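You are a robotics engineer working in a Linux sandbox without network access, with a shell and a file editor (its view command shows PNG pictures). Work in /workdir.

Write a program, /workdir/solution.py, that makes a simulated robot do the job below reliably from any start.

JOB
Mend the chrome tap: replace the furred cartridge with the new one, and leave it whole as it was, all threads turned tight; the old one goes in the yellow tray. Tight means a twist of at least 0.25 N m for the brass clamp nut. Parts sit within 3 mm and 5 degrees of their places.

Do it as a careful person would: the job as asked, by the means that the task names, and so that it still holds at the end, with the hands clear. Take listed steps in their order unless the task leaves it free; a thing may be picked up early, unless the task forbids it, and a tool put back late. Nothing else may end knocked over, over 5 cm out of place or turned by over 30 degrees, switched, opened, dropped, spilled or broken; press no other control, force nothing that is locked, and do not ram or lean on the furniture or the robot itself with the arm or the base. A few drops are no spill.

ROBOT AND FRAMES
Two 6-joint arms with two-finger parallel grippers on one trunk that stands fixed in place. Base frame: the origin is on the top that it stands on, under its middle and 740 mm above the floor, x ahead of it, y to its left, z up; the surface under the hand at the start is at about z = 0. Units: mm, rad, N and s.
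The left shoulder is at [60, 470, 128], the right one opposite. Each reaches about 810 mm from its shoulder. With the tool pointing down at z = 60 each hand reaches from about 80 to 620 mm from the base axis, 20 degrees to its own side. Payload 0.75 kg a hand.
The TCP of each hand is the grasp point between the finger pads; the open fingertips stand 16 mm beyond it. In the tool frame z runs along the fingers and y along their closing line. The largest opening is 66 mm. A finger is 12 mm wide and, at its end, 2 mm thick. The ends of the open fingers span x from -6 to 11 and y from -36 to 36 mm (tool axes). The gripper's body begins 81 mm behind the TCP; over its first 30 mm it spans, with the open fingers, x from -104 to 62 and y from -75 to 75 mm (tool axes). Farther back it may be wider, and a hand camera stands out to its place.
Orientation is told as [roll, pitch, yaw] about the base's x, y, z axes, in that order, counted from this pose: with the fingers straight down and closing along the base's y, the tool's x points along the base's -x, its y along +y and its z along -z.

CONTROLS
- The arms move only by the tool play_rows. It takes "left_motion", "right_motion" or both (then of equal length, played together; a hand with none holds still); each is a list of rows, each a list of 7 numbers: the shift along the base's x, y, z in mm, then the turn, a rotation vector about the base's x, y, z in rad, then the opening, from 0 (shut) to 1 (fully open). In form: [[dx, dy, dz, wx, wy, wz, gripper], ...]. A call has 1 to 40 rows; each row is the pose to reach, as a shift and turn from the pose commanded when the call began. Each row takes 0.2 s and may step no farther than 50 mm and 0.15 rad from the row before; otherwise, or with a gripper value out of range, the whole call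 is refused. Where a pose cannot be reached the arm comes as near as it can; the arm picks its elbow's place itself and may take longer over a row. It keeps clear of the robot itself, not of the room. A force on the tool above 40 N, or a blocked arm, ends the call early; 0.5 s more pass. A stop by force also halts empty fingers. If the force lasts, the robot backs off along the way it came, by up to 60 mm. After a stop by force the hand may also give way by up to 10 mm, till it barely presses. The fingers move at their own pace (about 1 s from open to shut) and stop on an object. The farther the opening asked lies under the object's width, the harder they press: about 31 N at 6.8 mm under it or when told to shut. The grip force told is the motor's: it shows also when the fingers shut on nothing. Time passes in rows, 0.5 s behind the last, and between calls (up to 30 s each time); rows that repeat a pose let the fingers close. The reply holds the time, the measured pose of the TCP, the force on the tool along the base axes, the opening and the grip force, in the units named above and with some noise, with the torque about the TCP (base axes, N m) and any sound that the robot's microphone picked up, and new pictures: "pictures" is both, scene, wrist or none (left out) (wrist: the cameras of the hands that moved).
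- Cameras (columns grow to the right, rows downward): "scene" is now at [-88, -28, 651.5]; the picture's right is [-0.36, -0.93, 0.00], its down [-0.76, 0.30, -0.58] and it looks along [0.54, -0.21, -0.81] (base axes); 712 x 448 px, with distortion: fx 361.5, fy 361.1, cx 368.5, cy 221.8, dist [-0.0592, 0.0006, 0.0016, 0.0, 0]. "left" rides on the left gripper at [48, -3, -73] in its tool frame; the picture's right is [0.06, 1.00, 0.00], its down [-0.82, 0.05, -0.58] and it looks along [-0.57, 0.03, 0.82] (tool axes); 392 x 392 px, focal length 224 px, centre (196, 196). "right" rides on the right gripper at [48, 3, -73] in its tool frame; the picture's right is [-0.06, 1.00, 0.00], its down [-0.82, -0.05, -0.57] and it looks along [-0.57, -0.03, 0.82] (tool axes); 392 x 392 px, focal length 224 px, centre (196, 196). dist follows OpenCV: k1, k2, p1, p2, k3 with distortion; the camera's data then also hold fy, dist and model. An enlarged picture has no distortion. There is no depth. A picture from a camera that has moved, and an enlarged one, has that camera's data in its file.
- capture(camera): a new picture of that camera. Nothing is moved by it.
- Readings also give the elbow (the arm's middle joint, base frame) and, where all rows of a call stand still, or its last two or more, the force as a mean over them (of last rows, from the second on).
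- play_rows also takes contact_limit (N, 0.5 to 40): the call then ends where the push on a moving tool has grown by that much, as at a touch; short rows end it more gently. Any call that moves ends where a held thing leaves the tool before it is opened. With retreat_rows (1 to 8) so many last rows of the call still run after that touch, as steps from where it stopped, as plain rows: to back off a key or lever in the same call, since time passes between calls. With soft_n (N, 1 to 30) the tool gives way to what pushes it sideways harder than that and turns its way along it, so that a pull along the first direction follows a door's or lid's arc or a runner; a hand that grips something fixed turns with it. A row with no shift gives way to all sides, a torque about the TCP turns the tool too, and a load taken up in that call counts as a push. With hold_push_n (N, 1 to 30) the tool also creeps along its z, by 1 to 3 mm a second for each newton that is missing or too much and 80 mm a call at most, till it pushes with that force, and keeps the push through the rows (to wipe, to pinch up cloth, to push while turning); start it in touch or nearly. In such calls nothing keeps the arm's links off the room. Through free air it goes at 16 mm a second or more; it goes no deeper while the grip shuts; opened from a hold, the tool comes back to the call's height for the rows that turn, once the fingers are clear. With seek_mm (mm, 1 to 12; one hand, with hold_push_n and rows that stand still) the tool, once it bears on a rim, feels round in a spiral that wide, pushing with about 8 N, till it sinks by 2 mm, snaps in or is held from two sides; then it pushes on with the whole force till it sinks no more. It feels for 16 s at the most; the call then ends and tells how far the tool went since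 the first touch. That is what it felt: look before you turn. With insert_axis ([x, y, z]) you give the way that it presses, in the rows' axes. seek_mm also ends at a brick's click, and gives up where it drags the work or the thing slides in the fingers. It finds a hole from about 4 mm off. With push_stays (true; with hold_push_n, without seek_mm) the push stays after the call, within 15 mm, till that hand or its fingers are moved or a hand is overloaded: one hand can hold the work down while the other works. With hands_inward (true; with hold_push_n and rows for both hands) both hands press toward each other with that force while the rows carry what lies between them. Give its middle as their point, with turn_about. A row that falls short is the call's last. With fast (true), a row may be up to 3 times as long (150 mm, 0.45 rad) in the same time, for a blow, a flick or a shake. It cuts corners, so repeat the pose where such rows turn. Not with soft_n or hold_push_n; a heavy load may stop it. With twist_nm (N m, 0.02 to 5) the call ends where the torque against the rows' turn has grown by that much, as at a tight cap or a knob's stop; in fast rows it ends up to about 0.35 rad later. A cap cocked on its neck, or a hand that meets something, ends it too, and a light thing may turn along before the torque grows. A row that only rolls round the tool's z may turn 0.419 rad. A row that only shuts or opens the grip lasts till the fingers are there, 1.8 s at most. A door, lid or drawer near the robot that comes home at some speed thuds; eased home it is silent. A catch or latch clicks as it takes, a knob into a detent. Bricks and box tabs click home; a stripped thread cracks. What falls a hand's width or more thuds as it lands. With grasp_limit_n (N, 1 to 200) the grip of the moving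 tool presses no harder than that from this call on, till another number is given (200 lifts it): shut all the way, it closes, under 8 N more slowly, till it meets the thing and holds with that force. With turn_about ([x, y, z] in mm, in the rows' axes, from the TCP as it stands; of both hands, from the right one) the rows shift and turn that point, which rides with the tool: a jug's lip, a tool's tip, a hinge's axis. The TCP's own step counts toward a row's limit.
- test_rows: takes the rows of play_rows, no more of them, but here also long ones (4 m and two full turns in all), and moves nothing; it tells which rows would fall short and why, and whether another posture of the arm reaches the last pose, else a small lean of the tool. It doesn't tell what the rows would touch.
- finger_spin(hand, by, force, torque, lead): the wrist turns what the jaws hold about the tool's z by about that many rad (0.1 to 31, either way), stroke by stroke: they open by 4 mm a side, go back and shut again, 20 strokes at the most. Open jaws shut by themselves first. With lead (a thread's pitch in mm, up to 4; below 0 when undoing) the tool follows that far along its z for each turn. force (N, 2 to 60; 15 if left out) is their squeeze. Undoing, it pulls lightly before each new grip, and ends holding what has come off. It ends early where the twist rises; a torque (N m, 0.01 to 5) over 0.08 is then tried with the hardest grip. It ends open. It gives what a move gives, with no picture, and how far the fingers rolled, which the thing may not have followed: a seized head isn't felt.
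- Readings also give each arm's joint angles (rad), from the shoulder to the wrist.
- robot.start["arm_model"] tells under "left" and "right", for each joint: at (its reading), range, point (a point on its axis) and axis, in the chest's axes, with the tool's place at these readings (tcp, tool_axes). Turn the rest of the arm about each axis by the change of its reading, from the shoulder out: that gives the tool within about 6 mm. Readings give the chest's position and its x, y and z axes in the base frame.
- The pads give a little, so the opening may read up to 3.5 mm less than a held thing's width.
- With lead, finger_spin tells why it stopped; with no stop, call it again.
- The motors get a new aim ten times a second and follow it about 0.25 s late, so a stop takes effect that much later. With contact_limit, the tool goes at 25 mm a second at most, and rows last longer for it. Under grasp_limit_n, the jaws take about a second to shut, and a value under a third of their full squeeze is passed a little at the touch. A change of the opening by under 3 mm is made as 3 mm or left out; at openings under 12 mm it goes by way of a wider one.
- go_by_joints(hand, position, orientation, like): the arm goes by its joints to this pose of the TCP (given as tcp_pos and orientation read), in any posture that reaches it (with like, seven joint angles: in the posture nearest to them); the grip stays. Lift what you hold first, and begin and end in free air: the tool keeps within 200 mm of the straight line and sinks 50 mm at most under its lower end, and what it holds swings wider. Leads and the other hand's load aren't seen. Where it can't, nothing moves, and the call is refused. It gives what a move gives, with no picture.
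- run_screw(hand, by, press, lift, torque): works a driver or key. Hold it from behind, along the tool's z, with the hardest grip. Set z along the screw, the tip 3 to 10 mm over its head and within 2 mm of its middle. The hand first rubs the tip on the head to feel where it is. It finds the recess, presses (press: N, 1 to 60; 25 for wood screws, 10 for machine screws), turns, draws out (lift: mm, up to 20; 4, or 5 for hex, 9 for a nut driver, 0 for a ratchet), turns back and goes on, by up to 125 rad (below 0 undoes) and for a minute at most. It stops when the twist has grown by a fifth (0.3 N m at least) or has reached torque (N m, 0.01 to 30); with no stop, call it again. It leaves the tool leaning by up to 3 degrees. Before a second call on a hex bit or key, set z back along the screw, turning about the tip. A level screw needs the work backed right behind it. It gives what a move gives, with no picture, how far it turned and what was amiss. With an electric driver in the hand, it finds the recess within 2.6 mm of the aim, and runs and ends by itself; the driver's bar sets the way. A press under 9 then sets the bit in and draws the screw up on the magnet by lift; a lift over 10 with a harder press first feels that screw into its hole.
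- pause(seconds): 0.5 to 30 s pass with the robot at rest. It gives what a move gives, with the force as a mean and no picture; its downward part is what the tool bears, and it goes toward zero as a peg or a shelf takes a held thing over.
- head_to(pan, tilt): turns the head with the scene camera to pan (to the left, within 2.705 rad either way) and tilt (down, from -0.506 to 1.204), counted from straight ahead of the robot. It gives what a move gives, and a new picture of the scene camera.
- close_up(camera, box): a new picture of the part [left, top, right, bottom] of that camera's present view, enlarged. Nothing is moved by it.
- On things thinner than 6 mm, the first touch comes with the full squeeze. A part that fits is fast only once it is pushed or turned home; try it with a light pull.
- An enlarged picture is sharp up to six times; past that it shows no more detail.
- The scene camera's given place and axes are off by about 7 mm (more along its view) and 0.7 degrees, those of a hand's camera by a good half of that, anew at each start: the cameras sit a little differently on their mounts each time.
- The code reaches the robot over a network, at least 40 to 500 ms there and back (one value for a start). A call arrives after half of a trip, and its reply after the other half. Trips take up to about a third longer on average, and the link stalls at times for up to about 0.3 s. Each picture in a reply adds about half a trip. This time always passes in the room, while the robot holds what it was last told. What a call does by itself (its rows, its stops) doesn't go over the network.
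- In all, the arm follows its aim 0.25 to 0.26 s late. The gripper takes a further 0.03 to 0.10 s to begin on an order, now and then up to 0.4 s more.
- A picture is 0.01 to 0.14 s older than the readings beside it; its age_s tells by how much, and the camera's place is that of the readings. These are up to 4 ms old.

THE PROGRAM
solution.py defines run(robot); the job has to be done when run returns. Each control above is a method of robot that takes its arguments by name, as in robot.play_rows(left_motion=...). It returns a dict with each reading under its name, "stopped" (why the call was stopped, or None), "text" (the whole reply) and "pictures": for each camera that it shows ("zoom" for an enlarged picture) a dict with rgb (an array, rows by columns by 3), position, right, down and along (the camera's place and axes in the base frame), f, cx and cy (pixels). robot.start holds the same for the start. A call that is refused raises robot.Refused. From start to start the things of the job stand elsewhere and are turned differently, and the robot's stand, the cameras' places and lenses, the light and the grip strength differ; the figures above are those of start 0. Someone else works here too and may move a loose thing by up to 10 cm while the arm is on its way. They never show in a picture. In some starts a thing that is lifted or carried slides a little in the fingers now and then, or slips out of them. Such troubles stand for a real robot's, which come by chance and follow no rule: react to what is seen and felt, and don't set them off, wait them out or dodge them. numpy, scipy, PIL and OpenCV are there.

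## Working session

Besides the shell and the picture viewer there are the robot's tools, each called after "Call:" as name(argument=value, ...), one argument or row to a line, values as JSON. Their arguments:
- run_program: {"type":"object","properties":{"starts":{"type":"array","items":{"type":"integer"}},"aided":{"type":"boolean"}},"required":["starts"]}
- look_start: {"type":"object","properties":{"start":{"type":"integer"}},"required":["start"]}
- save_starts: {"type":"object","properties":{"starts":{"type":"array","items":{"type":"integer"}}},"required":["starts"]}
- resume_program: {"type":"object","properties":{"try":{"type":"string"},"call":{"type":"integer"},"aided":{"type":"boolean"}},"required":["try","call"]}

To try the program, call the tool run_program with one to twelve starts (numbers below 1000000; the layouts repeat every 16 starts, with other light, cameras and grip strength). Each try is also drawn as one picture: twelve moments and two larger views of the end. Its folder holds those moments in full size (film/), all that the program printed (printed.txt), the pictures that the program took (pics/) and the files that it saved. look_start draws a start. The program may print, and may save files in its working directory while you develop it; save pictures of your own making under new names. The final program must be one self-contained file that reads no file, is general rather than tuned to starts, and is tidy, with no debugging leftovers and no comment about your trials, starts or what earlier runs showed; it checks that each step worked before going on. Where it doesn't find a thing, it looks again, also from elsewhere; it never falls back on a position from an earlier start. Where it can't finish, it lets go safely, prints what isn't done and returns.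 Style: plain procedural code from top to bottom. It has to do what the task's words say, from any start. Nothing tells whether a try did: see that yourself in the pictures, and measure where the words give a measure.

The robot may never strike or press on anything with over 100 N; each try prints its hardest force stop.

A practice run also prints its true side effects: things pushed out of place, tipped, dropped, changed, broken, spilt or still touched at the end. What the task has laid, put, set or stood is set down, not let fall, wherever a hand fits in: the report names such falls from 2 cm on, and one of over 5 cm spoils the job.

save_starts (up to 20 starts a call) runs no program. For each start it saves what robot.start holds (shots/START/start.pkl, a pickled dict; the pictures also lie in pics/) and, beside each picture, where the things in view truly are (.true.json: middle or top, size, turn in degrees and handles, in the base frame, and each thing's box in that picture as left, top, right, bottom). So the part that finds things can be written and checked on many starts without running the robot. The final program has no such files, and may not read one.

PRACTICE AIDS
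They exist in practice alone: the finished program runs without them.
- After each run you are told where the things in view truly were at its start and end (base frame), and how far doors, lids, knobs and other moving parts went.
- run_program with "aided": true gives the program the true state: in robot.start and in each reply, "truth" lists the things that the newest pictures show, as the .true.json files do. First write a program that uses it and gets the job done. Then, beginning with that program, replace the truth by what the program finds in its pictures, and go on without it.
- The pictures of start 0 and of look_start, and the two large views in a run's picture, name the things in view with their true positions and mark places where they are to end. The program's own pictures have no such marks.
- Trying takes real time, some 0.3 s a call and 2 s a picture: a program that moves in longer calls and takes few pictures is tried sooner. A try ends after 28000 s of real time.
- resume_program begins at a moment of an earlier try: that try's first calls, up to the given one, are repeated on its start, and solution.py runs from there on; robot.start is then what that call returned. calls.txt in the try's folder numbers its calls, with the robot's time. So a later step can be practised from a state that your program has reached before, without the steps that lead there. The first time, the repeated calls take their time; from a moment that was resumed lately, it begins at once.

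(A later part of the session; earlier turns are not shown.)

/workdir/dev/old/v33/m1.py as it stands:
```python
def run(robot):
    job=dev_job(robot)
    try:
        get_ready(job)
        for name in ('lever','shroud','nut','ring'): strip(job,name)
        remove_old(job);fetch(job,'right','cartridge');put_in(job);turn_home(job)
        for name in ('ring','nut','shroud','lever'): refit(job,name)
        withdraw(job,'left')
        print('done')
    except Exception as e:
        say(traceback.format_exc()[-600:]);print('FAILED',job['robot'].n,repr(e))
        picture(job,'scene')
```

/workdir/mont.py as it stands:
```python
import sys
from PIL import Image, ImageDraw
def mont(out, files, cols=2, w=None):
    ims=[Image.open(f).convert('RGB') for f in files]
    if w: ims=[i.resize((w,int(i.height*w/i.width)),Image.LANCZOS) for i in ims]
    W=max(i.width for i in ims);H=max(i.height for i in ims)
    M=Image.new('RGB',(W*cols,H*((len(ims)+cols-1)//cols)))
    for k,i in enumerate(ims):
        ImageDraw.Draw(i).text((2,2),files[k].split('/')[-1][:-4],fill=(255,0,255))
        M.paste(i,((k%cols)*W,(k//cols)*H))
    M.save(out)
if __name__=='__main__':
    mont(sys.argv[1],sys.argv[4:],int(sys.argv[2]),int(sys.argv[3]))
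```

```bash
cd /workdir; sed -n 1000,1484p dev/final.py
```

```text
def see_held(job, hand):
    """Measure how the part lies in the fingers."""
    check_hold(job, hand)
    arm = job[hand]
    pic, part = look(job, hand), PARTS[arm['load']]
    turn = np.degrees(np.arctan2(*arm['held'][1, :2]))
    guess, freedom = turned(part_at(job, hand), -turn), (.02, .1, .1 * ('dots' in part))
    fits = [fit_part(pic, part, guess, (10, 2, 10), freedom, [turn])]
    if fits[0][1] < .7:
        for lean in (-.15, .15, -.3, .3):
            fits.append(fit_part(pic, part, guess @ small([0, 0, 0, 0, lean, 0]), (12, 2, 14), freedom, [turn]))
    P, seen = max(fits, key=lambda fit: fit[1])
    if seen > .55:
        arm['held'] = inv(tool(job, hand)) @ P


def carry(job, hand, P, pace=25.):
    go(job, hand, carrying(job, hand, P), pace)
    check_hold(job, hand)


def fetch(job, hand, name):
    """Find a loose part, look at it once more from close by, and lift it."""
    width = PARTS[name]['width']
    for _ in range(5):
        P = find(job, hand, name)
        yaw = clear_yaw(job, hand, name, P)
        if abs(yaw - heading(tool(job, hand))) > 20:
            go(job, hand, at_height(holding(name, P, yaw), tool(job, hand)[2, 3]))
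        go(job, hand, moved(holding(name, P, yaw), [0, 0, 40]), 15, 1.)
        P = see_on_mat(job, hand, name, P[:2, 3], 10)
        if P is None:
            continue
        if name in ('ring', 'nut'):
            grip(job, hand, (width + 20) / 66)
        approach(job, hand, holding(name, P, yaw))
        settle(job, hand, holding(name, P, yaw), 1.3)
        if take_hold(job, hand, name, P):
            go(job, hand, moved(tool(job, hand), [0, 0, 50]), 12)
            see_held(job, hand)
            return
        job['places'][name] = P
        grip(job, hand, (width + 18) / 67)
    raise Trouble('the fingers do not get hold of the ' + name)


def lift_clear(job, hand):
    """Lift the held part straight up till it is clear of the tap."""
    name, start = job[hand]['load'], tool(job, hand)
    part = PARTS[name]
    clear = part['meets'] + 15 if name == 'cartridge' else STEM_TOP + part['height'] + 12
    for _ in range(3):
        offset = tool(job, hand)[2, 3] - part_at(job, hand)[2, 3]
        if part_at(job, hand)[2, 3] < part['meets'] - 3:
            creep(job, hand, at_height(start, part['meets'] + offset), 5)
        if part_at(job, hand)[2, 3] < clear:
            approach(job, hand, at_height(start, clear + offset))
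        see_held(job, hand)
        if part_at(job, hand)[2, 3] > clear - 6:
            return
    raise Slipped('the %s does not lift off' % name)


def push_home(job, hand, turn):
    """Lower the held part over the tap's axis till it is on its seat, or nearly; false if it will not go."""
    part, tilt = PARTS[job[hand]['load']], job[hand]['held'][0, 2]
    for attempt, offset in enumerate([(0, 0), (-.7, -.6), (.6, -.7), (-.6, .7), (.7, .6), (0, 0)]):
        xy = job['axis'] + offset
        carry(job, hand, upright(xy, part['meets'] + 16, turn), 7)
        see_held(job, hand)
        if creep(job, hand, carrying(job, hand, upright(xy, part['guided'], turn))):
            push_down(job, hand, 8)
        elif attempt % 2 == 0:
            push_down(job, hand, 8, 3, seek_mm=3)
        see_held(job, hand)
        if part['seat'] + part['slack'] < part_at(job, hand)[2, 3] < part['guided'] - 3:
            creep(job, hand, carrying(job, hand, upright(job['axis'], part['seat'] + part['slack'] - 3, turn)))
            see_held(job, hand)
        P = part_at(job, hand)
        if P[2, 3] < part['seat'] + part['slack'] and P[2, 2] > .99:
            return True
        approach(job, hand, moved(tool(job, hand), [0, 0, part['meets'] + 14 - P[2, 3]]))
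        if abs(job[hand]['held'][0, 2] - tilt) > .14:
            break
    return False


def set_down(job, name):
    """Take the part in the left hand from over the tap to a free place on the mat."""
    part, taken = PARTS[name], obstacles(job, name)[:, :2]
    turn = 0 if name == 'lever' else YAW
    leave_tap(job, 'left')
    if abs(joints(job, 'left')[5] - .4) > 1.5:
        roll(job, .4 - joints(job, 'left')[5])
    carry(job, 'left', upright(BESIDE, 165 + part['height'], turn), 30)
    for place in PLACES:
        if np.linalg.norm(taken - place, axis=1).min() < part['radius'] + 20:
            continue
        P = upright(place, MAT_Z + part['height'], turn)
        carry(job, 'left', moved(P, [0, 0, 70]), 30)
        carry(job, 'left', moved(P, [0, 0, 22]), 15)
        see_held(job, 'left')
        if creep(job, 'left', carrying(job, 'left', moved(P, [0, 0, 2])), 5) or part_at(job, 'left')[2, 3] < P[2, 3] + 8:
            job['places'][name] = at_height(part_at(job, 'left'), P[2, 3])
            grip(job, 'left', min(1, (part['width'] + 16) / 66))
            go(job, 'left', moved(tool(job, 'left'), [0, 0, 80]), 20)
            go(job, 'left', over(BESIDE, 200, YAW), 30, 1.)
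            return
        carry(job, 'left', moved(P, [0, 0, 70]), 15)
    raise Trouble('there is no free place on the mat for the ' + name)


# ---------------------------------------------------------------- stripping the tap

def regrip_nut(job, top, angle):
    """Open, wind the last joint to angle, and take the nut, whose top is at this height."""
    P = upright(job['axis'], top)
    for _ in range(3):
        if opening(job, 'left') < 30:
            let_go(job, 'left')
            go(job, 'left', over(job['axis'], 190, YAW), 15)
            approach(job, 'left', holding('nut', P, YAW, 0))
        grip(job, 'left', 1)
        settle(job, 'left', moved(holding('nut', P, heading(tool(job, 'left')), 0), [0, 0, 5]), 3)
        wind_to(job, angle)
        settle(job, 'left', holding('nut', P, heading(tool(job, 'left')), 0))
        if take_hold(job, 'left', 'nut', P):
            return
    raise Slipped('the fingers do not get hold of the nut')


def nut_lifts(job):
    if not creep(job, 'left', moved(tool(job, 'left'), [0, 0, 12])):
        return False
    see_held(job, 'left')
    return part_at(job, 'left')[2, 3] > THREAD_START + 5


def unscrew(job, top):
    """Turn the nut up its thread and lift it off; one that only rests on the thread's start lifts, but does not turn."""
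    raised = top > PARTS['nut']['seat'] + 1
    for stroke in range(9):
        regrip_nut(job, top, -2.6)
        if (raised or stroke > 3) and nut_lifts(job):
            return
        if not roll(job, 5.2, PITCH):
            top = min(top + 1.25, THREAD_START)
            if top > THREAD_START - .5 and nut_lifts(job):
                return
    raise Trouble('the nut does not come off its thread')


def pull_lever(job, attempt):
    """Pull the lever off briskly: under a slow pull the fingers creep off it and the tap lifts along."""
    if tool(job, 'left')[2, 3] < PARTS['shroud']['seat'] + 19.5:
        raise Slipped('the fingers reach past the lever to the shroud')
    play(job, 'left', [np.array([0, 0, 45 + 10 * attempt, 0, 0, 0])], fast=attempt > 0)
    see_held(job, 'left')
    if part_at(job, 'left')[2, 3] < PARTS['lever']['seat'] + 10:
        raise Slipped('the lever stayed on its stem')


def take_off(job, name, P, attempt):
    """Grip the part that sits on the tap at P, free it and lift it clear."""
    goal = holding(name, P, YAW, dict(lever=20, nut=0).get(name))
    if name == 'lever' or abs(heading(tool(job, 'left')) - YAW) > 10:
        go(job, 'left', at_height(goal, 190), 15)
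    approach(job, 'left', goal)
    if name == 'nut':
        unscrew(job, P[2, 3])
    else:
        settle(job, 'left', goal, 1.2)
        if not take_hold(job, 'left', name, P):
            raise Slipped('the fingers missed the ' + name)
    if name == 'lever':
        pull_lever(job, attempt)
    lift_clear(job, 'left')


def strip(job, name, disturbed=False):
    """Take a part off the tap and stand it on the mat; if it slips out on the way, see where it has got to."""
    for attempt in range(6):
        fell = job['places'].get(name)
        P = None
        if fell is None or np.hypot(*fell[:2, 3]) < 40:
            come_near_tap(job)
            P = see_on_tap(job, name, 14 if attempt or disturbed else 0)
        if P is None and fell is None:
            raise Trouble('the %s is not to be seen on the tap' % name)
        if P is None:
            find(job, 'left', name)
            return
        if name in ('shroud', 'nut') and not (attempt or disturbed):
            job['axis'] = P[:2, 3]
        try:
            take_off(job, name, P, attempt)
            set_down(job, name)
            return
        except Slipped as setback:
            print('Setback: %s.' % setback)
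            let_go(job, 'left')
    raise Trouble('the %s does not come off' % name)


# ---------------------------------------------------------------- exchanging the cartridge

def take_old(job):
    """Lift the old cartridge out of the tap by its neck."""
    P = upright(job['axis'], PARTS['cartridge']['seat'])
    usual = bearing(job, 'right', job['axis'])
    go(job, 'right', moved(over(job['axis'], 190, usual, 35), 2 * AWAY['right']), 30, 1.)
    for yaw in (usual, usual - 10, usual + 10):
        go(job, 'right', over(job['axis'], 190, yaw, 35), 20)
        if fit_part(look(job, 'right'), PARTS['stem'], P, (4, 4, 4), (0, 0, .03))[1] > .55:
            break
    else:
        raise Trouble('the old cartridge is not to be seen in the tap')
    approach(job, 'right', holding('cartridge', P, yaw, 35))
    settle(job, 'right', holding('cartridge', P, yaw, 35))
    if not take_hold(job, 'right', 'cartridge', P):
        raise Slipped('the fingers missed the old cartridge')
    lift_clear(job, 'right')
    leave_tap(job, 'right')


def lying_at(spot):
    """The pose of a cartridge, its foot just touching down, that is being laid on its side at a spot."""
    return upright(spot[:2, 3], 50.5, 110 + heading(spot)) @ small([16, 0, 0, 0, np.radians(65), 0])


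def lay_down(job, spot):
    carry(job, 'right', moved(lying_at(spot), [0, 0, 25]), 12)
    carry(job, 'right', moved(lying_at(spot), [0, 0, 10]), 8)
    push_down(job, 'right', 4, 8)
    grip(job, 'right', .55)
    go(job, 'right', moved(tool(job, 'right'), [0, 0, 90]), 15)


def lay_in_tray(job, tray):
    """Take the held cartridge over the tray, see that this is still there, and lay the cartridge in it."""
    for _ in range(3):
        carry(job, 'right', upright([-100, -150], 190, 70), 30)
        carry(job, 'right', moved(lying_at(tray), [0, 0, 75]), 30)
        see_held(job, 'right')
        tray, seen = fit_part(look(job, 'right', None), PARTS['tray'], tray, (20, 20, 0), (0, 0, .05))
        if seen > .33:
            lay_down(job, tray)
            return
        tray = find_tray(job)[0]
    raise Trouble('the yellow tray is not where it seemed to be')


def tray_filled(job):
    """Whether something that is not yellow, and about as large as a cartridge, lies in the tray."""
    tray, pic = find_tray(job)
    colours = colours_at(pic, tray, grid((40, 50, 0), 2))
    blue = np.log((colours[:, 2] + 8) / (colours[:, 1] + 8))
    return np.mean(blue > np.median(blue) + .55) > .12


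def remove_old(job):
    """Lift the old cartridge out of the tap and lay it in the tray."""
    for _ in range(4):
        tray = find_tray(job)[0]
        try:
            take_old(job)
            lay_in_tray(job, tray)
        except Slipped as setback:
            print('Setback: %s.' % setback)
            let_go(job, 'right')
        if tray_filled(job):
            job['places'].pop('cartridge', None)
            return
    raise Trouble('the old cartridge does not get into the tray')


def put_in(job):
    """Stand the cartridge that the right hand holds in the tap's bore."""
    yaw = bearing(job, 'right', job['axis'])
    clear = upright(job['axis'], PARTS['cartridge']['meets'] + 18, yaw)
    carry(job, 'right', moved(clear, 2 * AWAY['right']), 30)
    carry(job, 'right', clear, 15)
    see_held(job, 'right')
    if not (push_home(job, 'right', yaw) or push_home(job, 'right', yaw - 10)):
        raise Trouble('the new cartridge does not go into the tap')
    let_go(job, 'right')


def turn_home(job):
    """Turn the new cartridge till the tongue under it drops into its slot."""
    come_near_tap(job)
    yaw, pushes = YAW, 0
    for attempt in range(8):
        go(job, 'left', over(job['axis'], 188, yaw), 15)
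        P = see_stem(job)
        if P is None:
            yaw = YAW + 15 * (-1) ** attempt
            continue
        off = (heading(P) + 90) % 180 - 90
        if pushes and P[2, 3] < 145 + 1.5 * pushes and abs(off) < 2.5 + pushes / 2:
            leave_tap(job, 'left')
            return
        goal = over(job['axis'], 144, yaw)
        approach(job, 'left', goal)
        settle(job, 'left', goal, 1.2)
        grip(job, 'left', 0)
        roll(job, np.radians(-off), pace=.2)
        push_down(job, 'left', 5, 6)
        pushes += 1
        let_go(job, 'left')
    raise Trouble('the new cartridge does not drop into its slot')


def fit_new(job):
    """Stand the new cartridge in the tap and turn it into its slot."""
    for _ in range(4):
        try:
            fetch(job, 'right', 'cartridge')
            put_in(job)
        except Slipped as setback:
            print('Setback: %s.' % setback)
            let_go(job, 'right')
            if np.hypot(*job['places']['cartridge'][:2, 3]) > 10:
                continue
            del job['places']['cartridge']
        withdraw(job, 'right')
        turn_home(job)
        return
    raise Trouble('the new cartridge does not stay in the fingers')


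# ---------------------------------------------------------------- building the tap up again

def put_on(job, name):
    """Take the part in the left hand from the mat down on to the tap; false if it had to go back to the mat."""
    part = PARTS[name]
    turn = 0 if name == 'lever' else YAW
    clear = upright(job['axis'], STEM_TOP + part['height'] + 13, turn)
    carry(job, 'left', upright(BESIDE, 165 + part['height'], turn), 30)
    carry(job, 'left', moved(clear, AWAY['left']), 30)
    see_held(job, 'left')
    carry(job, 'left', clear, 12)
    if push_home(job, 'left', turn):
        return True
    lift_clear(job, 'left')
    set_down(job, name)
    return False


def tighten(job):
    """Run the nut down its thread, then turn it on in small steps till it resists with well over the twist asked for."""
    rolled = 0.
    for stroke in range(10):
        regrip_nut(job, max(PARTS['nut']['seat'], THREAD_START - rolled * PITCH / (2 * np.pi)), 2.6)
        if not stroke:
            push_down(job, 'left', 4, 3)
        start, fast = joints(job, 'left')[5], rolled < 11
        stop = roll(job, -5.2 if fast else -3.9, PITCH, .4 if fast else .1, twist_nm=.25)
        rolled += start - joints(job, 'left')[5]
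        if 'torque' in stop and rolled > 11:
            break
    else:
        raise Slipped('the nut does not run down its thread')
    for attempt in range(4):
        regrip_nut(job, PARTS['nut']['seat'], .5 + .13 * attempt)
        for _ in range(24):
            roll(job, -.025)
            if -read_pose(job, 'left')[:3, 2] @ job['now']['left_wrist_torque'] > TIGHT - .03 * attempt:
                return
    raise Slipped('the nut does not come tight')


def check_seat(job, name, slack, askew):
    """The part's pose on the tap, which has to be within slack of its seat and turned by less than askew."""
    P = see_on_tap(job, name, slack + 2, slack)
    if P is None or abs(heading(P)) > askew:
        raise Slipped('the %s does not sit on the tap as it should' % name)
    return P


def line_up(job, name):
    """See that the part is ready to be pressed home, and turn the lever into line with the spout while it is still loose."""
    for _ in range(3):
        P = check_seat(job, name, PARTS[name]['slack'] + 2, 12)
        if abs(heading(P)) < 2:
            return
        approach(job, 'left', holding(name, P, YAW, 0))
        settle(job, 'left', holding(name, P, YAW, 0), 1.2)
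        grip(job, 'left', 0)
        roll(job, np.radians(-heading(P)), pace=.05)
        let_go(job, 'left')


def ease_off(job):
    """Take a push back the way it came till the left hand rises, so that the fingertips do not drag what they pressed."""
    low, up = tool(job, 'left')[2, 3], row_for(job, 'left', np.array([0, 0, 12., 0, 0, 0]))[:3]
    for _ in range(10):
        if tool(job, 'left')[2, 3] < low + 5:
            play(job, 'left', [np.r_[up, 0, 0, 0]])


def press_home(job, name):
    """Press the shroud or the lever down with the fingertips till it snaps in."""
    above = over(job['axis'], PARTS[name]['seat'] + 28, YAW, PARTS[name]['slant'])
    for attempt in range(4):
        if 'snap' in job['heard']:
            return
        line_up(job, name)
        approach(job, 'left', above)
        settle(job, 'left', above, 2)
        if grip(job, 'left', .45) > 36:
            grip(job, 'left', 1)
        else:
            push_down(job, 'left', 30 if attempt or name == 'lever' else 24, 12)
            if attempt > 1 and 'snap' not in job['heard']:
                play(job, 'left', ramp(np.array([0, 0, -24., 0, 0, 0]), 3))
            ease_off(job)
        approach(job, 'left', at_height(above, 195), 25)
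    if 'snap' not in job['heard']:
        raise Slipped('the %s does not snap in' % name)


def refit(job, name):
    """Put a part back on the tap and make it fast; if that goes wrong, take it off and begin anew."""
    for _ in range(5):
        try:
            fetch(job, 'left', name)
            job['heard'] = ''
            if not put_on(job, name):
                continue
            if name == 'nut':
                tighten(job)
            let_go(job, 'left')
            if name in ('shroud', 'lever'):
                press_home(job, name)
            check_seat(job, name, 3, 3.3)
            leave_tap(job, 'left')
            return
        except Slipped as setback:
            print('Setback: %s.' % setback)
            let_go(job, 'left')
            strip(job, name, True)
    raise Trouble('the %s does not go back on to the tap' % name)


# ---------------------------------------------------------------- the job

def clear_hands(job):
    """Set down whatever is still held, let go, and take both hands away."""
    for hand in ('left', 'right'):
        name = job[hand]['load']
        if name and opening(job, hand) > 5:
            x, y, z = part_at(job, hand)[:3, 3]
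            if np.hypot(x, y) > 10 or z > PARTS[name]['meets']:
                if hand == 'left':
                    set_down(job, name)
                else:
                    carry(job, hand, upright([-100, -150], 190, 70), 30)
                    lay_down(job, upright([-150, -100], MAT_Z))
        let_go(job, hand)
        withdraw(job, hand)


def run(robot):
    job = dict(robot=robot, now=robot.start, heard='', base=np.eye(4), axis=np.zeros(2), places={})
    stack = ['lever', 'shroud', 'nut', 'ring']
    steps = [('find the tap', get_ready, ())]
    steps += [('take the %s off' % name, strip, (name,)) for name in stack]
    steps += [('lay the old cartridge in the tray', remove_old, ()), ('put the new cartridge in', fit_new, ())]
    steps += [('put the %s back' % name, refit, (name,)) for name in reversed(stack)]
    mishaps = (Trouble, robot.Refused, ValueError, cv2.error)
    try:
        while steps:
            _, step, arguments = steps[0]
            step(job, *arguments)
            steps.pop(0)
        print('The tap has its new cartridge and is whole again; the old one is in the tray.')
    except mishaps as mishap:
        print('Stopped: %s. Not done: %s.' % (mishap, '; '.join(words for words, _, _ in steps)))
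    try:
        if 'slab' in job:
            clear_hands(job)
    except mishaps as mishap:
        print('The hands are not clear: %s.' % mishap)
```

```bash
cd /workdir; cat runs/057_start1013/printed.txt; cat dev/devlog.py; cat dev/m1.py; cat dev/build.sh; cat dev/sum.sh; cat dev/sheet.py
```

```text
Setback: the nut slipped out of the fingers.
Stopped: the left hand cannot reach [-23.  81. 206.]. Not done: put the nut back; put the shroud back; put the lever back.
The hands are not clear: the left hand cannot reach [-37.  90. 228.].
import json, pickle, base64, zlib, traceback
np.set_printoptions(precision=3,suppress=True,linewidth=200)
JOB={}
class Logger:
    def __init__(s,robot,n=0):
        s.robot=robot;s.start=robot.start;s.Refused=robot.Refused;s.n=n-1;s.job=None;s.truth={};s.note('start',{},robot.start)
    def note(s,name,kw,r):
        s.n+=1
        d={k:v for k,v in r.items() if k!='pictures'}
        for c,p in r.get('pictures',{}).items():
            cv2.imwrite('p%03d_%s.png'%(s.n,c),p['rgb'][:,:,::-1]); d.setdefault('pics',{})[c]={k:v for k,v in p.items() if k!='rgb'}
        tr=r.get('truth') or []
        if r.get('pictures'): s.truth={}
        for t in (tr['things'] if isinstance(tr,dict) else tr):
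            if 'centre' in t: s.truth[t['name']]=t
        x={}
        j=s.job
        if j and 'left' in j and 'right' in j and 'base' in j:
            old=j['now']
            if 'left_tcp_pos' in r: j['now']=r
            for h in('left','right'): x[h]=tool(j,h);x[h+'_mount']=j[h]['mount']
            j['now']=old
        extra=[l[:110] for l in r.get('text','').split('\n') if l.startswith(('heard','stopped','left hand','right hand'))]
        if extra: say('!!',*extra)
        with open('log.jsonl','a') as f: f.write(json.dumps(dict(n=s.n,call=name,kw=kw,r=d,x=x),default=lambda o:np.array(o).tolist())+'\n')
        return r
    def __getattr__(s,name):
        return lambda **kw: s.note(name,kw,getattr(s.robot,name)(**kw))
def say(*a):
    with open('dev.txt','a') as f: print(JOB['robot'].n if JOB else 0,*a,file=f)
def show(job,t='',h='left'):
    r=job['now'];T=tool(job,h);e=np.degrees(Rot.from_matrix(T[:3,:3]@DOWN).as_euler('xyz'))
    say(t,'p',T[:3,3].round(1),'o',e.round(1),'F',r[h+'_contact_force'],'Tz',r[h+'_wrist_torque'][2],'w',r[h+'_gripper_width'],'q6 %.2f'%r[h+'_joint angles'][-1])
def save_state(job):
    j={k:v for k,v in job.items() if k not in('robot','now')}
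    for h in('left','right'): j[h]=dict(j[h],pic=None,views=[{k:v for k,v in w.items() if k!='pic'} for w in j[h]['views']])
    j['n']=job['robot'].n
    pickle.dump(j,open('state_%d.pkl'%job['robot'].n,'wb'))
def dev_job(robot):
    old=pickle.loads(zlib.decompress(base64.b64decode(STATE))) if STATE else {}
    robot=Logger(robot,old.pop("n",0));job=JOB;job.update(robot=robot,now=robot.start,axis=np.zeros(2),places={},heard='')
    job.update(old)
    robot.job=job
    return job
def truths(*names):
    return ' '.join('%s %s y%d t%d'%(k.split()[0][:3] if 'cartr' in k else '',[int(c) for c in t['centre']],t['yaw'],t['tilt']) for k,t in JOB['robot'].truth.items() if any(n in k for n in names))
def hook(name,before=None,after=None):
    if name not in globals(): return
    f=globals()[name]
    def g(*a,**k):
        if before: before(*a,**k)
        r=f(*a,**k)
        if after: after(r,*a,**k)
        return r
    globals()[name]=g
def _fit(r,pic,part,guess,reach,*a,**k):
    name=[k for k,v in PARTS.items() if v is part];name=name[0] if name else '?';P=r[0]
    say('  fit',name,tuple(reach),P[:3,3].round(1),'lean',np.degrees(P[:2,2]).round(1),'yaw %.0f'%heading(P),'seen %.2f'%r[1],'| T',truths(dict(socket='body',stem='cartr').get(name,name)))
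hook('fit_part',after=_fit)
hook('see_held',after=lambda r,job,h:say('  held',job[h]['held'][:3,3].round(1),'yaw %.1f'%heading(part_at(job,h))))
hook('see_stem',after=lambda r,job:r is None or say('  stem yaw %.1f'%heading(r)))
hook('take_hold',after=lambda r,job,h,n,P:show(job,'grip '+n,h))
hook('push_down',after=lambda r,job,h,f,*a,**k:show(job,'push %s %s'%(f,k or ''),h))
hook('roll',after=lambda r,job,a,*b,**k:(job['now']['left_gripper_width']<50) and show(job,'roll %.2f'%a))
hook('fit_outline',after=lambda r,views,*a,**k:len(views)==2 and say('fingers',r[0].round(3),round(r[1],2)))
for _n in 'strip set_down refit find put_on tighten press_home remove_old lay_in_tray fit_new put_in turn_home clear_hands'.split():
    hook(_n,before=lambda job,*a,_n=_n,**k:(say('==',_n,*[x for x in a if isinstance(x,str)]),save_state(job)))
hook('clear_yaw',after=lambda r,*a:say('  yaw %.0f'%r))
hook('colour_spots',after=lambda r,pic,n:say('  spots',n,[q.round().tolist() for q in r]))
def _cm(r,pic,name):
    JOB_last[:]=[r]
JOB_last=[]
hook('colour_match',after=_cm)
hook('see_on_mat',after=lambda r,*a:r is None or say('  tint %.2f'%JOB_last[0][1][np.linalg.norm(JOB_last[0][0]-r[:2,3],axis=2)<20].max()))
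def _go(r,job,h,goal,pace=25.,*a,**k):
    with open('go.txt','a') as f: print(job['robot'].n,h,pace,*goal[:3,3].round(1),*gap(tool(job,h),goal).round(3),file=f)
hook('go',after=_go)
def _creep(r,job,h,goal,*a):
    say('  creep',r,job['robot'].n-JOB['n0'],'calls, miss',gap(goal,tool(job,h))[:3].round(1),'Fz',job['now'][h+'_contact_force'][2])
hook('creep',before=lambda *a:JOB.update(n0=JOB['robot'].n),after=_creep)
def _slip(self,*a):
    Exception.__init__(self,*a);say('!! SLIPPED',*a)
Slipped.__init__=_slip
def _tr(self,*a):
    Exception.__init__(self,*a);say('!! TROUBLE',*a)
Trouble.__init__=_tr
hook('tray_filled',after=lambda r,job:say('  tray filled',r))
_run=run
def run(robot):
    L=Logger(robot);JOB['robot']=L
    hook('get_ready',before=lambda job:setattr(L,'job',job))
    try: _run(L)
    except Exception as e:
        say(traceback.format_exc()[-600:]);print('CRASHED',L.n,repr(e))
#!/bin/bash
# build.sh main.py [state.pkl]   (final build: cp dev/final.py solution.py)
cd /workdir/dev
( cat final.py; echo; echo "Rot=Rotation"; cat devlog.py; echo
python3 -c "
import sys,zlib,base64
print('STATE=',repr(base64.b64encode(zlib.compress(open('/workdir/'+sys.argv[1],'rb').read())).decode()) if len(sys.argv)>1 else None)" $2
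cat $1 ) > ../solution.py
python3 -m py_compile ../solution.py
#!/bin/bash
# sum.sh RUN : unusual events per start
for d in /workdir/runs/$1_start*; do o=$(grep -E "SLIPPED|TROUBLE|left hand|right hand|creep False|thud|crack|Error" $d/dev.txt | grep -vE "torque grew|it sank and|out of reach|creep False [0-9] calls, miss \[.* 3[0-9]\.[0-9 ]\]" | cut -c1-110); [ -n "$o" ] && echo "-- ${d##*start}" && echo "$o"; done; true
import glob,cv2,sys,numpy as np
d,lo,hi,w,cols=sys.argv[1],*map(int,sys.argv[2:6])
t=[]
for f in sorted(glob.glob('/workdir/runs/%s/pics/*.png'%d),key=lambda f:int(f.split('/')[-1].split('_')[0])):
    n=int(f.split('/')[-1].split('_')[0])
    if lo<=n<=hi:
        im=cv2.resize(cv2.imread(f),(w,w),interpolation=cv2.INTER_AREA); cv2.putText(im,str(n),(1,13),0,.5,(0,255,255),1); t.append(im)
while len(t)%cols: t.append(np.zeros((w,w,3),np.uint8))
cv2.imwrite('/workdir/chk_s.png',np.vstack([np.hstack(t[i:i+cols]) for i in range(0,len(t),cols)]))
```

```bash
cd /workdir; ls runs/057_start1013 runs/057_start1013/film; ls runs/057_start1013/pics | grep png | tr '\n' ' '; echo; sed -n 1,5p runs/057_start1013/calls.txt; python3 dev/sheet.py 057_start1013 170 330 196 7
```

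```text
runs/057_start1013:
calls.txt
film
film.png
pics
printed.txt
solution.py

runs/057_start1013/film:
00_0s.png
01_36s.png
02_90s.png
03_125s.png
04_173s.png
05_242s.png
06_370s.png
07_510s.png
08_637s.png
09_748s.png
10_921s.png
11_1052s.png
000_left.png 000_right.png 000_scene.png 003_scene.png 004_zoom.png 007_zoom.png 010_zoom.png 013_zoom.png 017_zoom.png 021_zoom.png 025_zoom.png 029_zoom.png 032_zoom.png 036_zoom.png 039_zoom.png 044_zoom.png 047_zoom.png 050_zoom.png 054_zoom.png 058_zoom.png 062_zoom.png 065_zoom.png 069_zoom.png 075_zoom.png 089_zoom.png 092_zoom.png 099_zoom.png 112_zoom.png 130_zoom.png 137_zoom.png 149_zoom.png 206_zoom.png 215_zoom.png 224_zoom.png 228_zoom.png 232_zoom.png 237_zoom.png 256_zoom.png 262_zoom.png 272_zoom.png 276_zoom.png 296_zoom.png 302_zoom.png 304_right.png 313_zoom.png 314_zoom.png 318_zoom.png 321_zoom.png 333_zoom.png 337_zoom.png 340_zoom.png 358_zoom.png 369_zoom.png 371_zoom.png 374_zoom.png 376_zoom.png 379_zoom.png 381_zoom.png 385_zoom.png 387_zoom.png 390_zoom.png 392_zoom.png 395_zoom.png 397_zoom.png 414_zoom.png 416_zoom.png 434_zoom.png 436_zoom.png 441_zoom.png 444_zoom.png 456_zoom.png 460_zoom.png 464_zoom.png 479_zoom.png 486_zoom.png 491_zoom.png 495_zoom.png 510_zoom.png 514_zoom.png 518_zoom.png 531_zoom.png 536_zoom.png 542_zoom.png 551_zoom.png 555_zoom.png 559_zoom.png 562_zoom.png 570_zoom.png 574_zoom.png 578_zoom.png 584_zoom.png 589_zoom.png 598_zoom.png 604_zoom.png 610_zoom.png 618_zoom.png 624_zoom.png 637_zoom.png 640_zoom.png 644_zoom.png 648_zoom.png 652_zoom.png 655_zoom.png 666_zoom.png 670_zoom.png 674_zoom.png 682_zoom.png 688_zoom.png 701_zoom.png 707_zoom.png 712_zoom.png 716_zoom.png 730_zoom.png 735_zoom.png 745_zoom.png 752_zoom.png 756_zoom.png 762_zoom.png 776_zoom.png 779_zoom.png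 787_zoom.png 791_zoom.png 795_zoom.png 800_zoom.png 807_zoom.png 813_zoom.png 828_zoom.png 831_zoom.png 835_zoom.png 838_zoom.png 846_zoom.png 851_zoom.png 855_zoom.png 875_zoom.png 882_zoom.png 896_zoom.png 901_zoom.png 913_zoom.png 918_zoom.png 930_zoom.png 934_zoom.png 941_zoom.png 945_zoom.png 949_zoom.png 952_zoom.png 
1 2.4 s play_rows
2 4.8 s play_rows
3 6.0 s head_to
4 6.3 s close_up
5 8.2 s play_rows
```

View /workdir/chk_s.png

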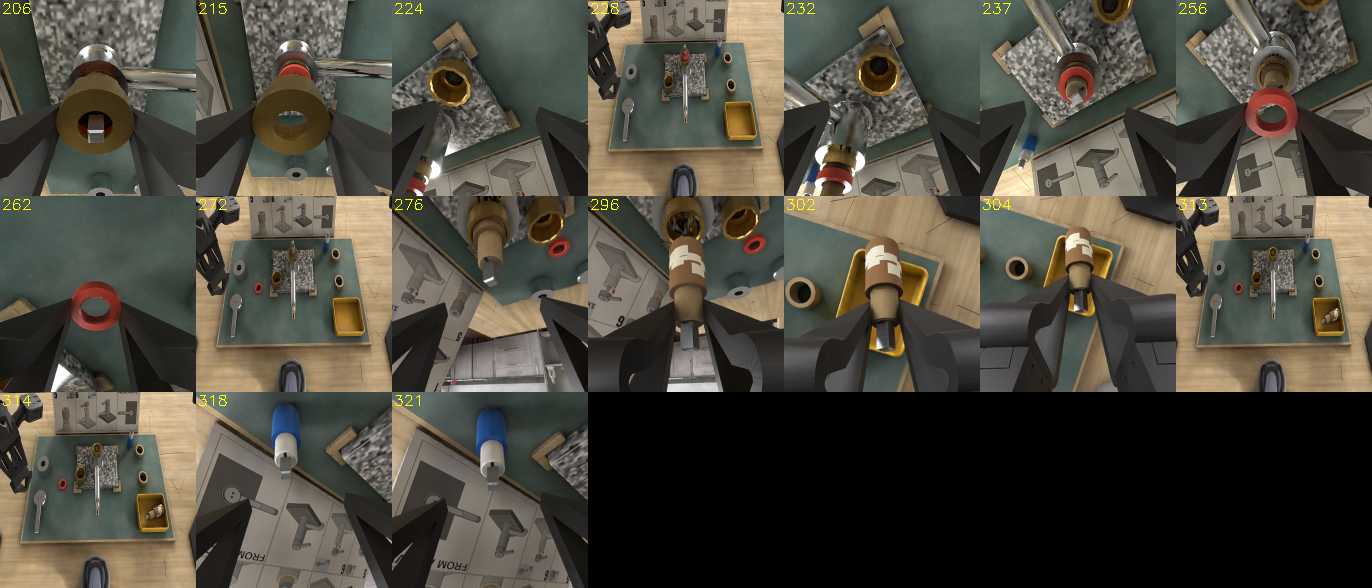

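```bash
cd /workdir; P=runs/057_start1013/pics; python3 mont.py chk.png 3 460 $P/224_zoom.png $P/232_zoom.png $P/228_zoom.png $P/436_zoom.png $P/441_zoom.png $P/444_zoom.png; cat $P/232_zoom.json; sed -n 1,40p dev/an.py; cat dev/e24.py; cat dev/e23.py
```

```text
{"position": [198.1, 90.1, 193.6], "right": [0.4981, 0.8642, -0.071], "down": [0.6616, -0.3259, 0.6753], "along": [0.5605, -0.3833, -0.7341], "f": 298.5, "cx": 196.0, "cy": 261.3, "age_s": 0.108}import json, numpy as np, cv2
from scipy.spatial.transform import Rotation as Rot
np.set_printoptions(precision=3,suppress=True,linewidth=200)
R0=np.diag([-1.,1.,-1.])
def load(run):
    L=[json.loads(l) for l in open(f'/workdir/runs/{run}/log.jsonl')]
    for d in L:
        for c,p in d['r'].get('pics',{}).items():
            for k in p:
                if isinstance(p[k],list): p[k]=np.array(p[k])
            p['file']=f'/workdir/runs/{run}/p%03d_%s.png'%(d['n'],c)
    return L
def rgb(p):
    p['rgb']=cv2.imread(p['file'])[:,:,::-1].copy(); return p
def rot(r,h='left'): return Rot.from_euler('xyz',r[h+'_orientation']).as_matrix()@R0
IDX=[0,1,3,4,5,6]
class Arm:
    def __init__(s,st,h='left'):
        m=st['arm_model'][h];c=np.array(st['chest position'])
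        s.at=np.array(m['at'])[IDX];s.pt=np.array(m['point'])[IDX]+c;s.ax=np.array(m['axis'])[IDX];s.ax/=np.linalg.norm(s.ax,axis=1)[:,None]
        s.tcp=np.array(m['tcp'])+c;s.R=Rot.from_matrix(np.array(m['tool_axes']).T).as_matrix()
    def fk(s,q):
        R=np.eye(3);t=np.zeros(3);P=[];A=[]
        for j in range(6):
            P.append(R@s.pt[j]+t);A.append(R@s.ax[j])
            Q=Rot.from_rotvec(s.ax[j]*(q[j]-s.at[j])).as_matrix()
            t=t+R@(s.pt[j]-Q@s.pt[j]);R=R@Q
        p=R@s.tcp+t
        J=np.array([np.r_[np.cross(a,p-o),a] for a,o in zip(A,P)]).T
        return p,R@s.R,J
    def ik(s,p,R,q):
        q=np.array(q,float)
        for _ in range(30):
            a,B,J=s.fk(q);e=np.r_[p-a,Rot.from_matrix(R@B.T).as_rotvec()*200];J=J.copy();J[3:]*=200
            q+=np.linalg.solve(J.T@J+1e-2*np.eye(6),J.T@e)
            if np.abs(e).max()<1e-4:break
        return q
def run(robot):
    job=dev_job(robot)
    come_near_tap(job)
    P=see_on_tap(job,'nut',0)
    approach(job,'left',holding('nut',P,YAW))
    regrip_nut(job,133,.3)
    out=[]
    for i in range(18):
        up=-job['left']['axis']
        r=play(job,'left',[np.r_[0,0,0,-up*.025]],turn_about=(PADS*read_pose(job,'left')[:3,0]).tolist(),pictures='wrist')
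        t=job['robot'].truth
        out.append((r['left_wrist_torque'][2],int(t['brass clamp nut']['yaw']),int(t['mixer tap body']['yaw']),r['left_gripper_width']))
        if abs(r['left_wrist_torque'][2])>.95: break
    print(out,job['heard'])
    grip(job,'left',1)
def run(robot):
    job=dev_job(robot)
    come_near_tap(job)
    P=see_on_tap(job,'nut',0)
    approach(job,'left',holding('nut',P,YAW))
    regrip_nut(job,133,.3)
    out=[]
    for i in range(18):
        up=-job['left']['axis']
        r=play(job,'left',[np.r_[0,0,0,up*.02]],turn_about=(PADS*read_pose(job,'left')[:3,0]).tolist(),pictures='wrist')
        out.append((r['left_wrist_torque'][2],int(job['robot'].truth['brass clamp nut']['yaw'])))
    print(out)
    grip(job,'left',1)
```

View /workdir/chk.png

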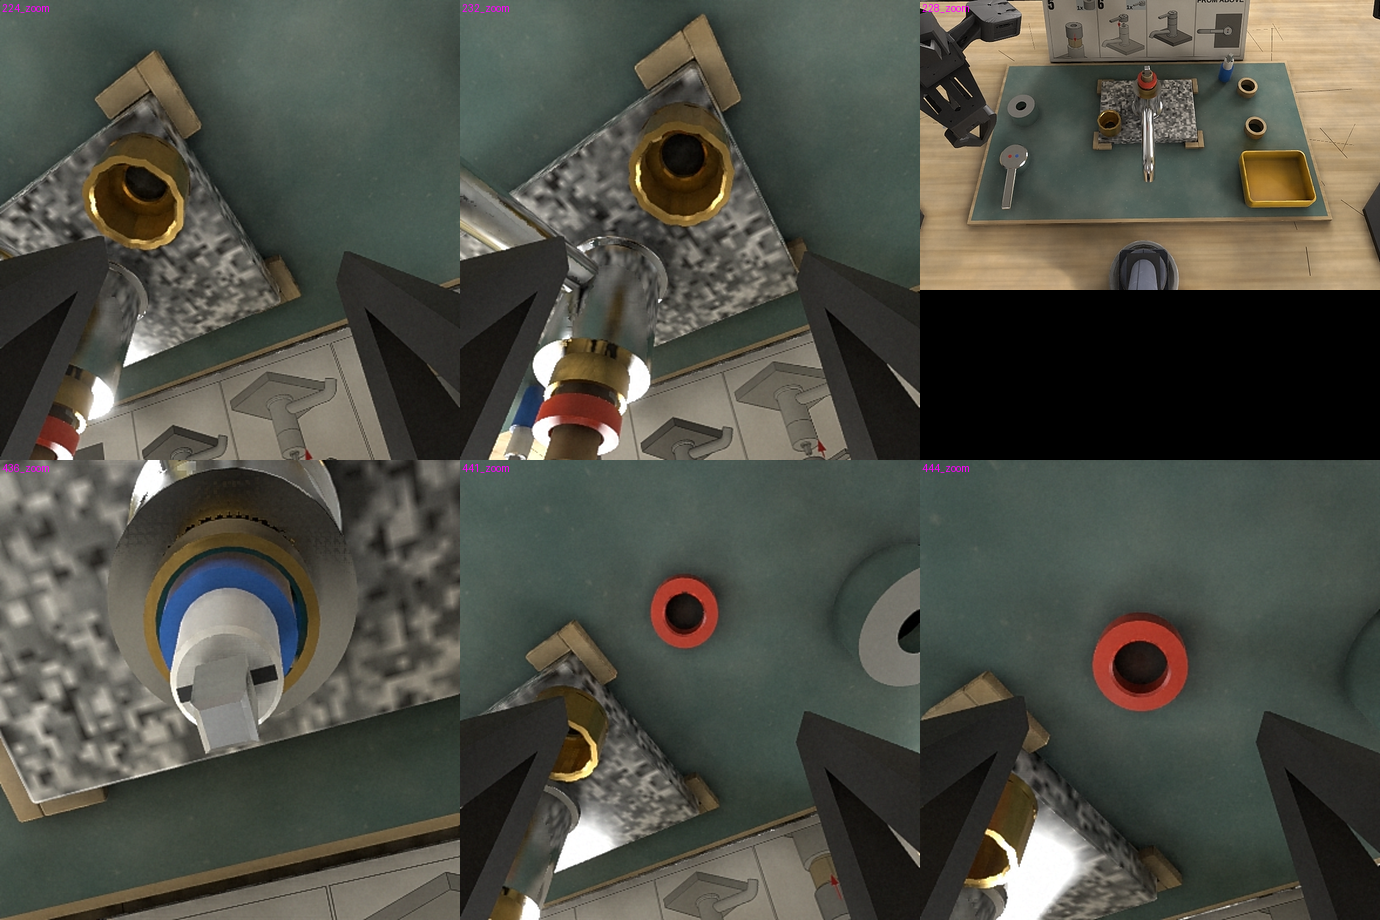

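```bash
cd /workdir; python3 dev/sheet.py 057_start1013 360 437 230 6; for r in runs/056_* runs/057_*; do echo -n "${r##*start}:$(wc -l < $r/calls.txt)/$(ls $r/pics/*.png | wc -l) "; done; echo; for s in 1014 1018 1016; do ls runs/057_start$s/pics | grep png | cut -d_ -f1 | tr '\n' ' '; echo; echo; done
```

```text
1000:605/85 1001:613/86 1002:595/84 1003:595/84 1004:627/84 1005:618/93 1006:594/84 1007:629/87 1008:629/88 1009:629/89 1010:617/84 1011:588/84 1012:593/84 1013:896/145 1014:686/90 1015:625/88 1016:601/84 1017:603/84 1018:716/96 1019:600/85 1020:675/88 1021:618/88 1022:598/85 1023:625/87 
000 000 000 003 004 007 010 013 017 021 025 029 032 036 040 045 048 051 055 059 063 066 070 076 087 090 097 110 134 141 155 206 216 223 237 254 261 271 275 298 304 306 314 315 320 323 330 335 338 347 357 359 375 377 393 395 400 403 412 416 420 437 444 449 452 461 465 469 491 498 523 530 550 610 615 618 627 631 635 660 669 681 686 689 698 702 706 718 724 736 

000 000 000 003 004 007 010 014 017 022 026 030 033 037 041 046 049 052 056 060 064 067 071 077 085 088 095 109 134 141 153 196 205 213 227 246 252 262 266 291 296 298 307 308 313 316 323 327 331 345 357 359 378 380 398 400 417 419 436 438 452 454 473 475 494 496 501 504 512 517 521 532 539 544 548 556 560 564 586 640 645 648 655 659 663 689 696 709 714 717 724 728 732 751 757 768 

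000 000 000 004 005 008 011 015 019 023 027 031 035 038 042 047 050 054 058 062 066 069 073 079 090 093 100 115 140 147 159 207 214 222 234 251 257 267 271 294 299 301 310 311 315 318 326 330 333 352 364 366 381 383 388 391 400 404 408 420 427 432 435 444 448 452 474 528 534 537 545 549 553 578 587 600 605 608 615 619 623 635 641 652 
```

View /workdir/chk_s.png

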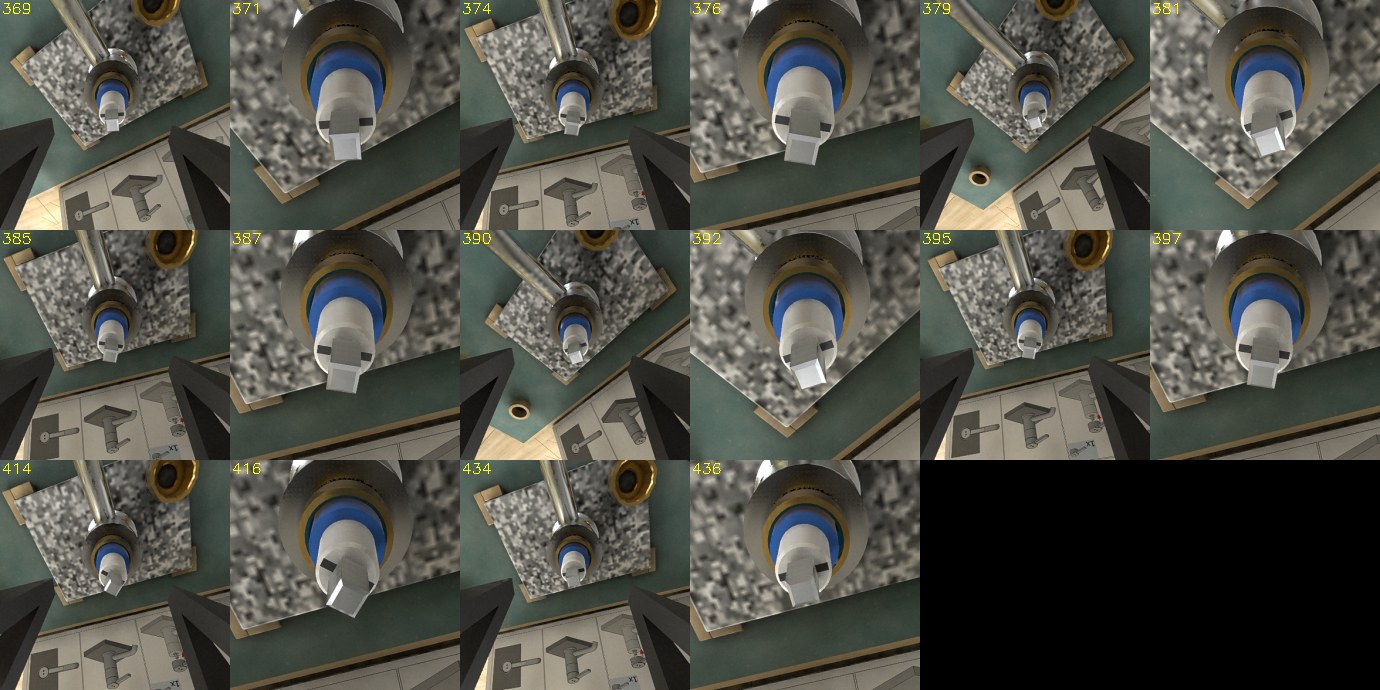

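```bash
cd /workdir; python3 dev/sheet.py 057_start1018 344 497 230 6; cp chk_s.png chk.png; python3 dev/sheet.py 057_start1014 436 690 196 7
```

```text
(no output)
```

View /workdir/chk.png

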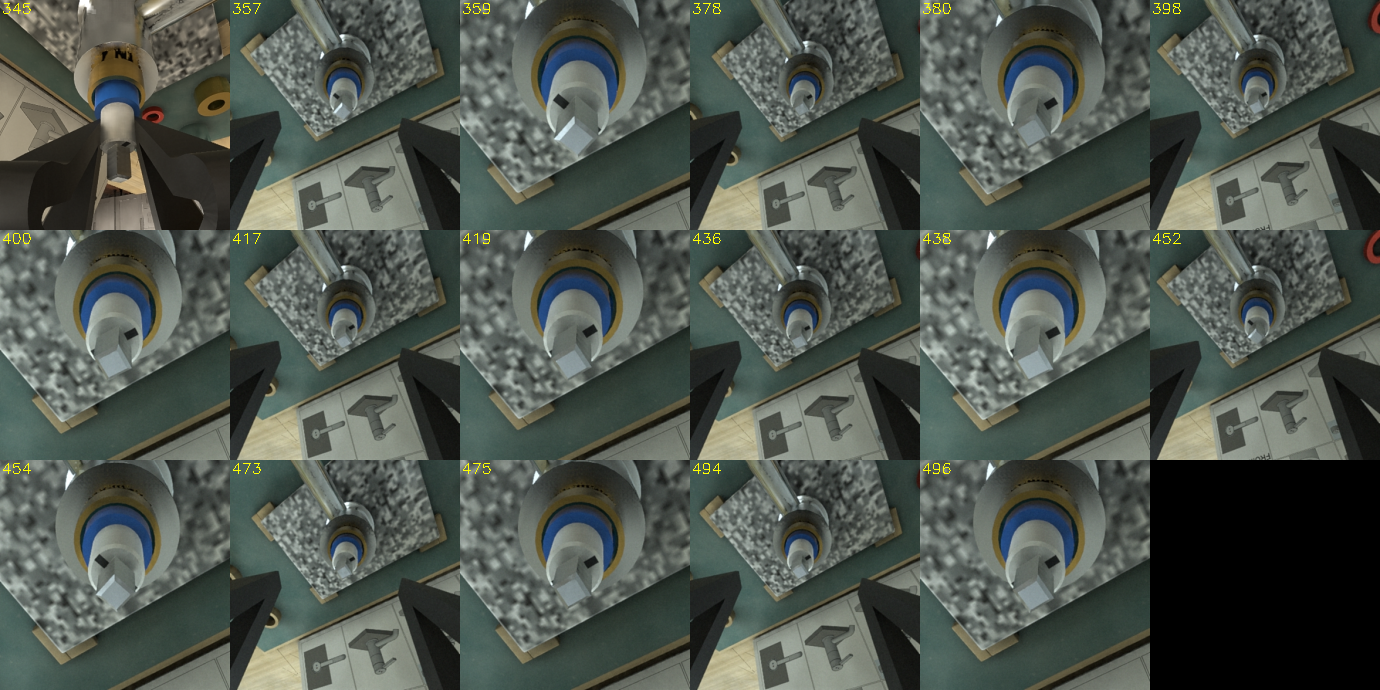

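View /workdir/chk_s.png

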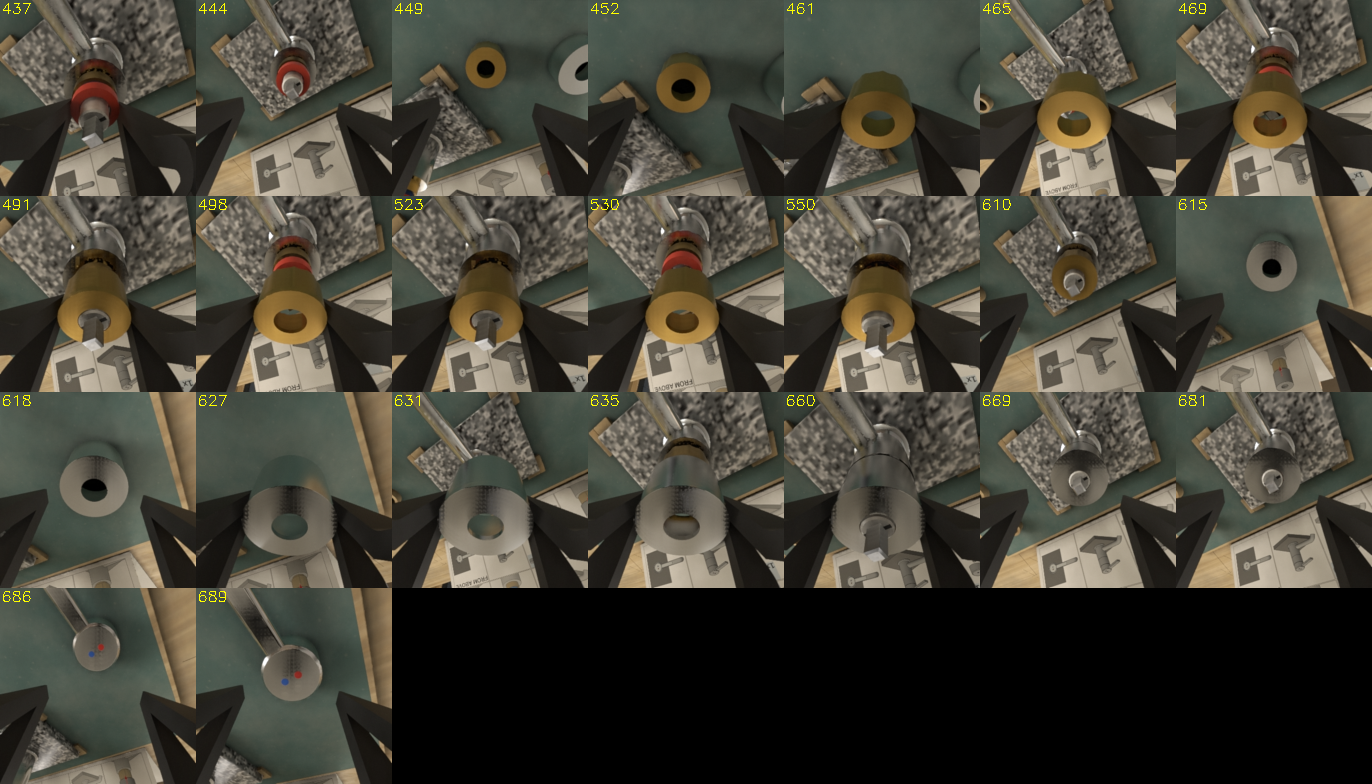

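```bash
cd /workdir/dev; ./build.sh m1.py
```

```text
(no output)
```

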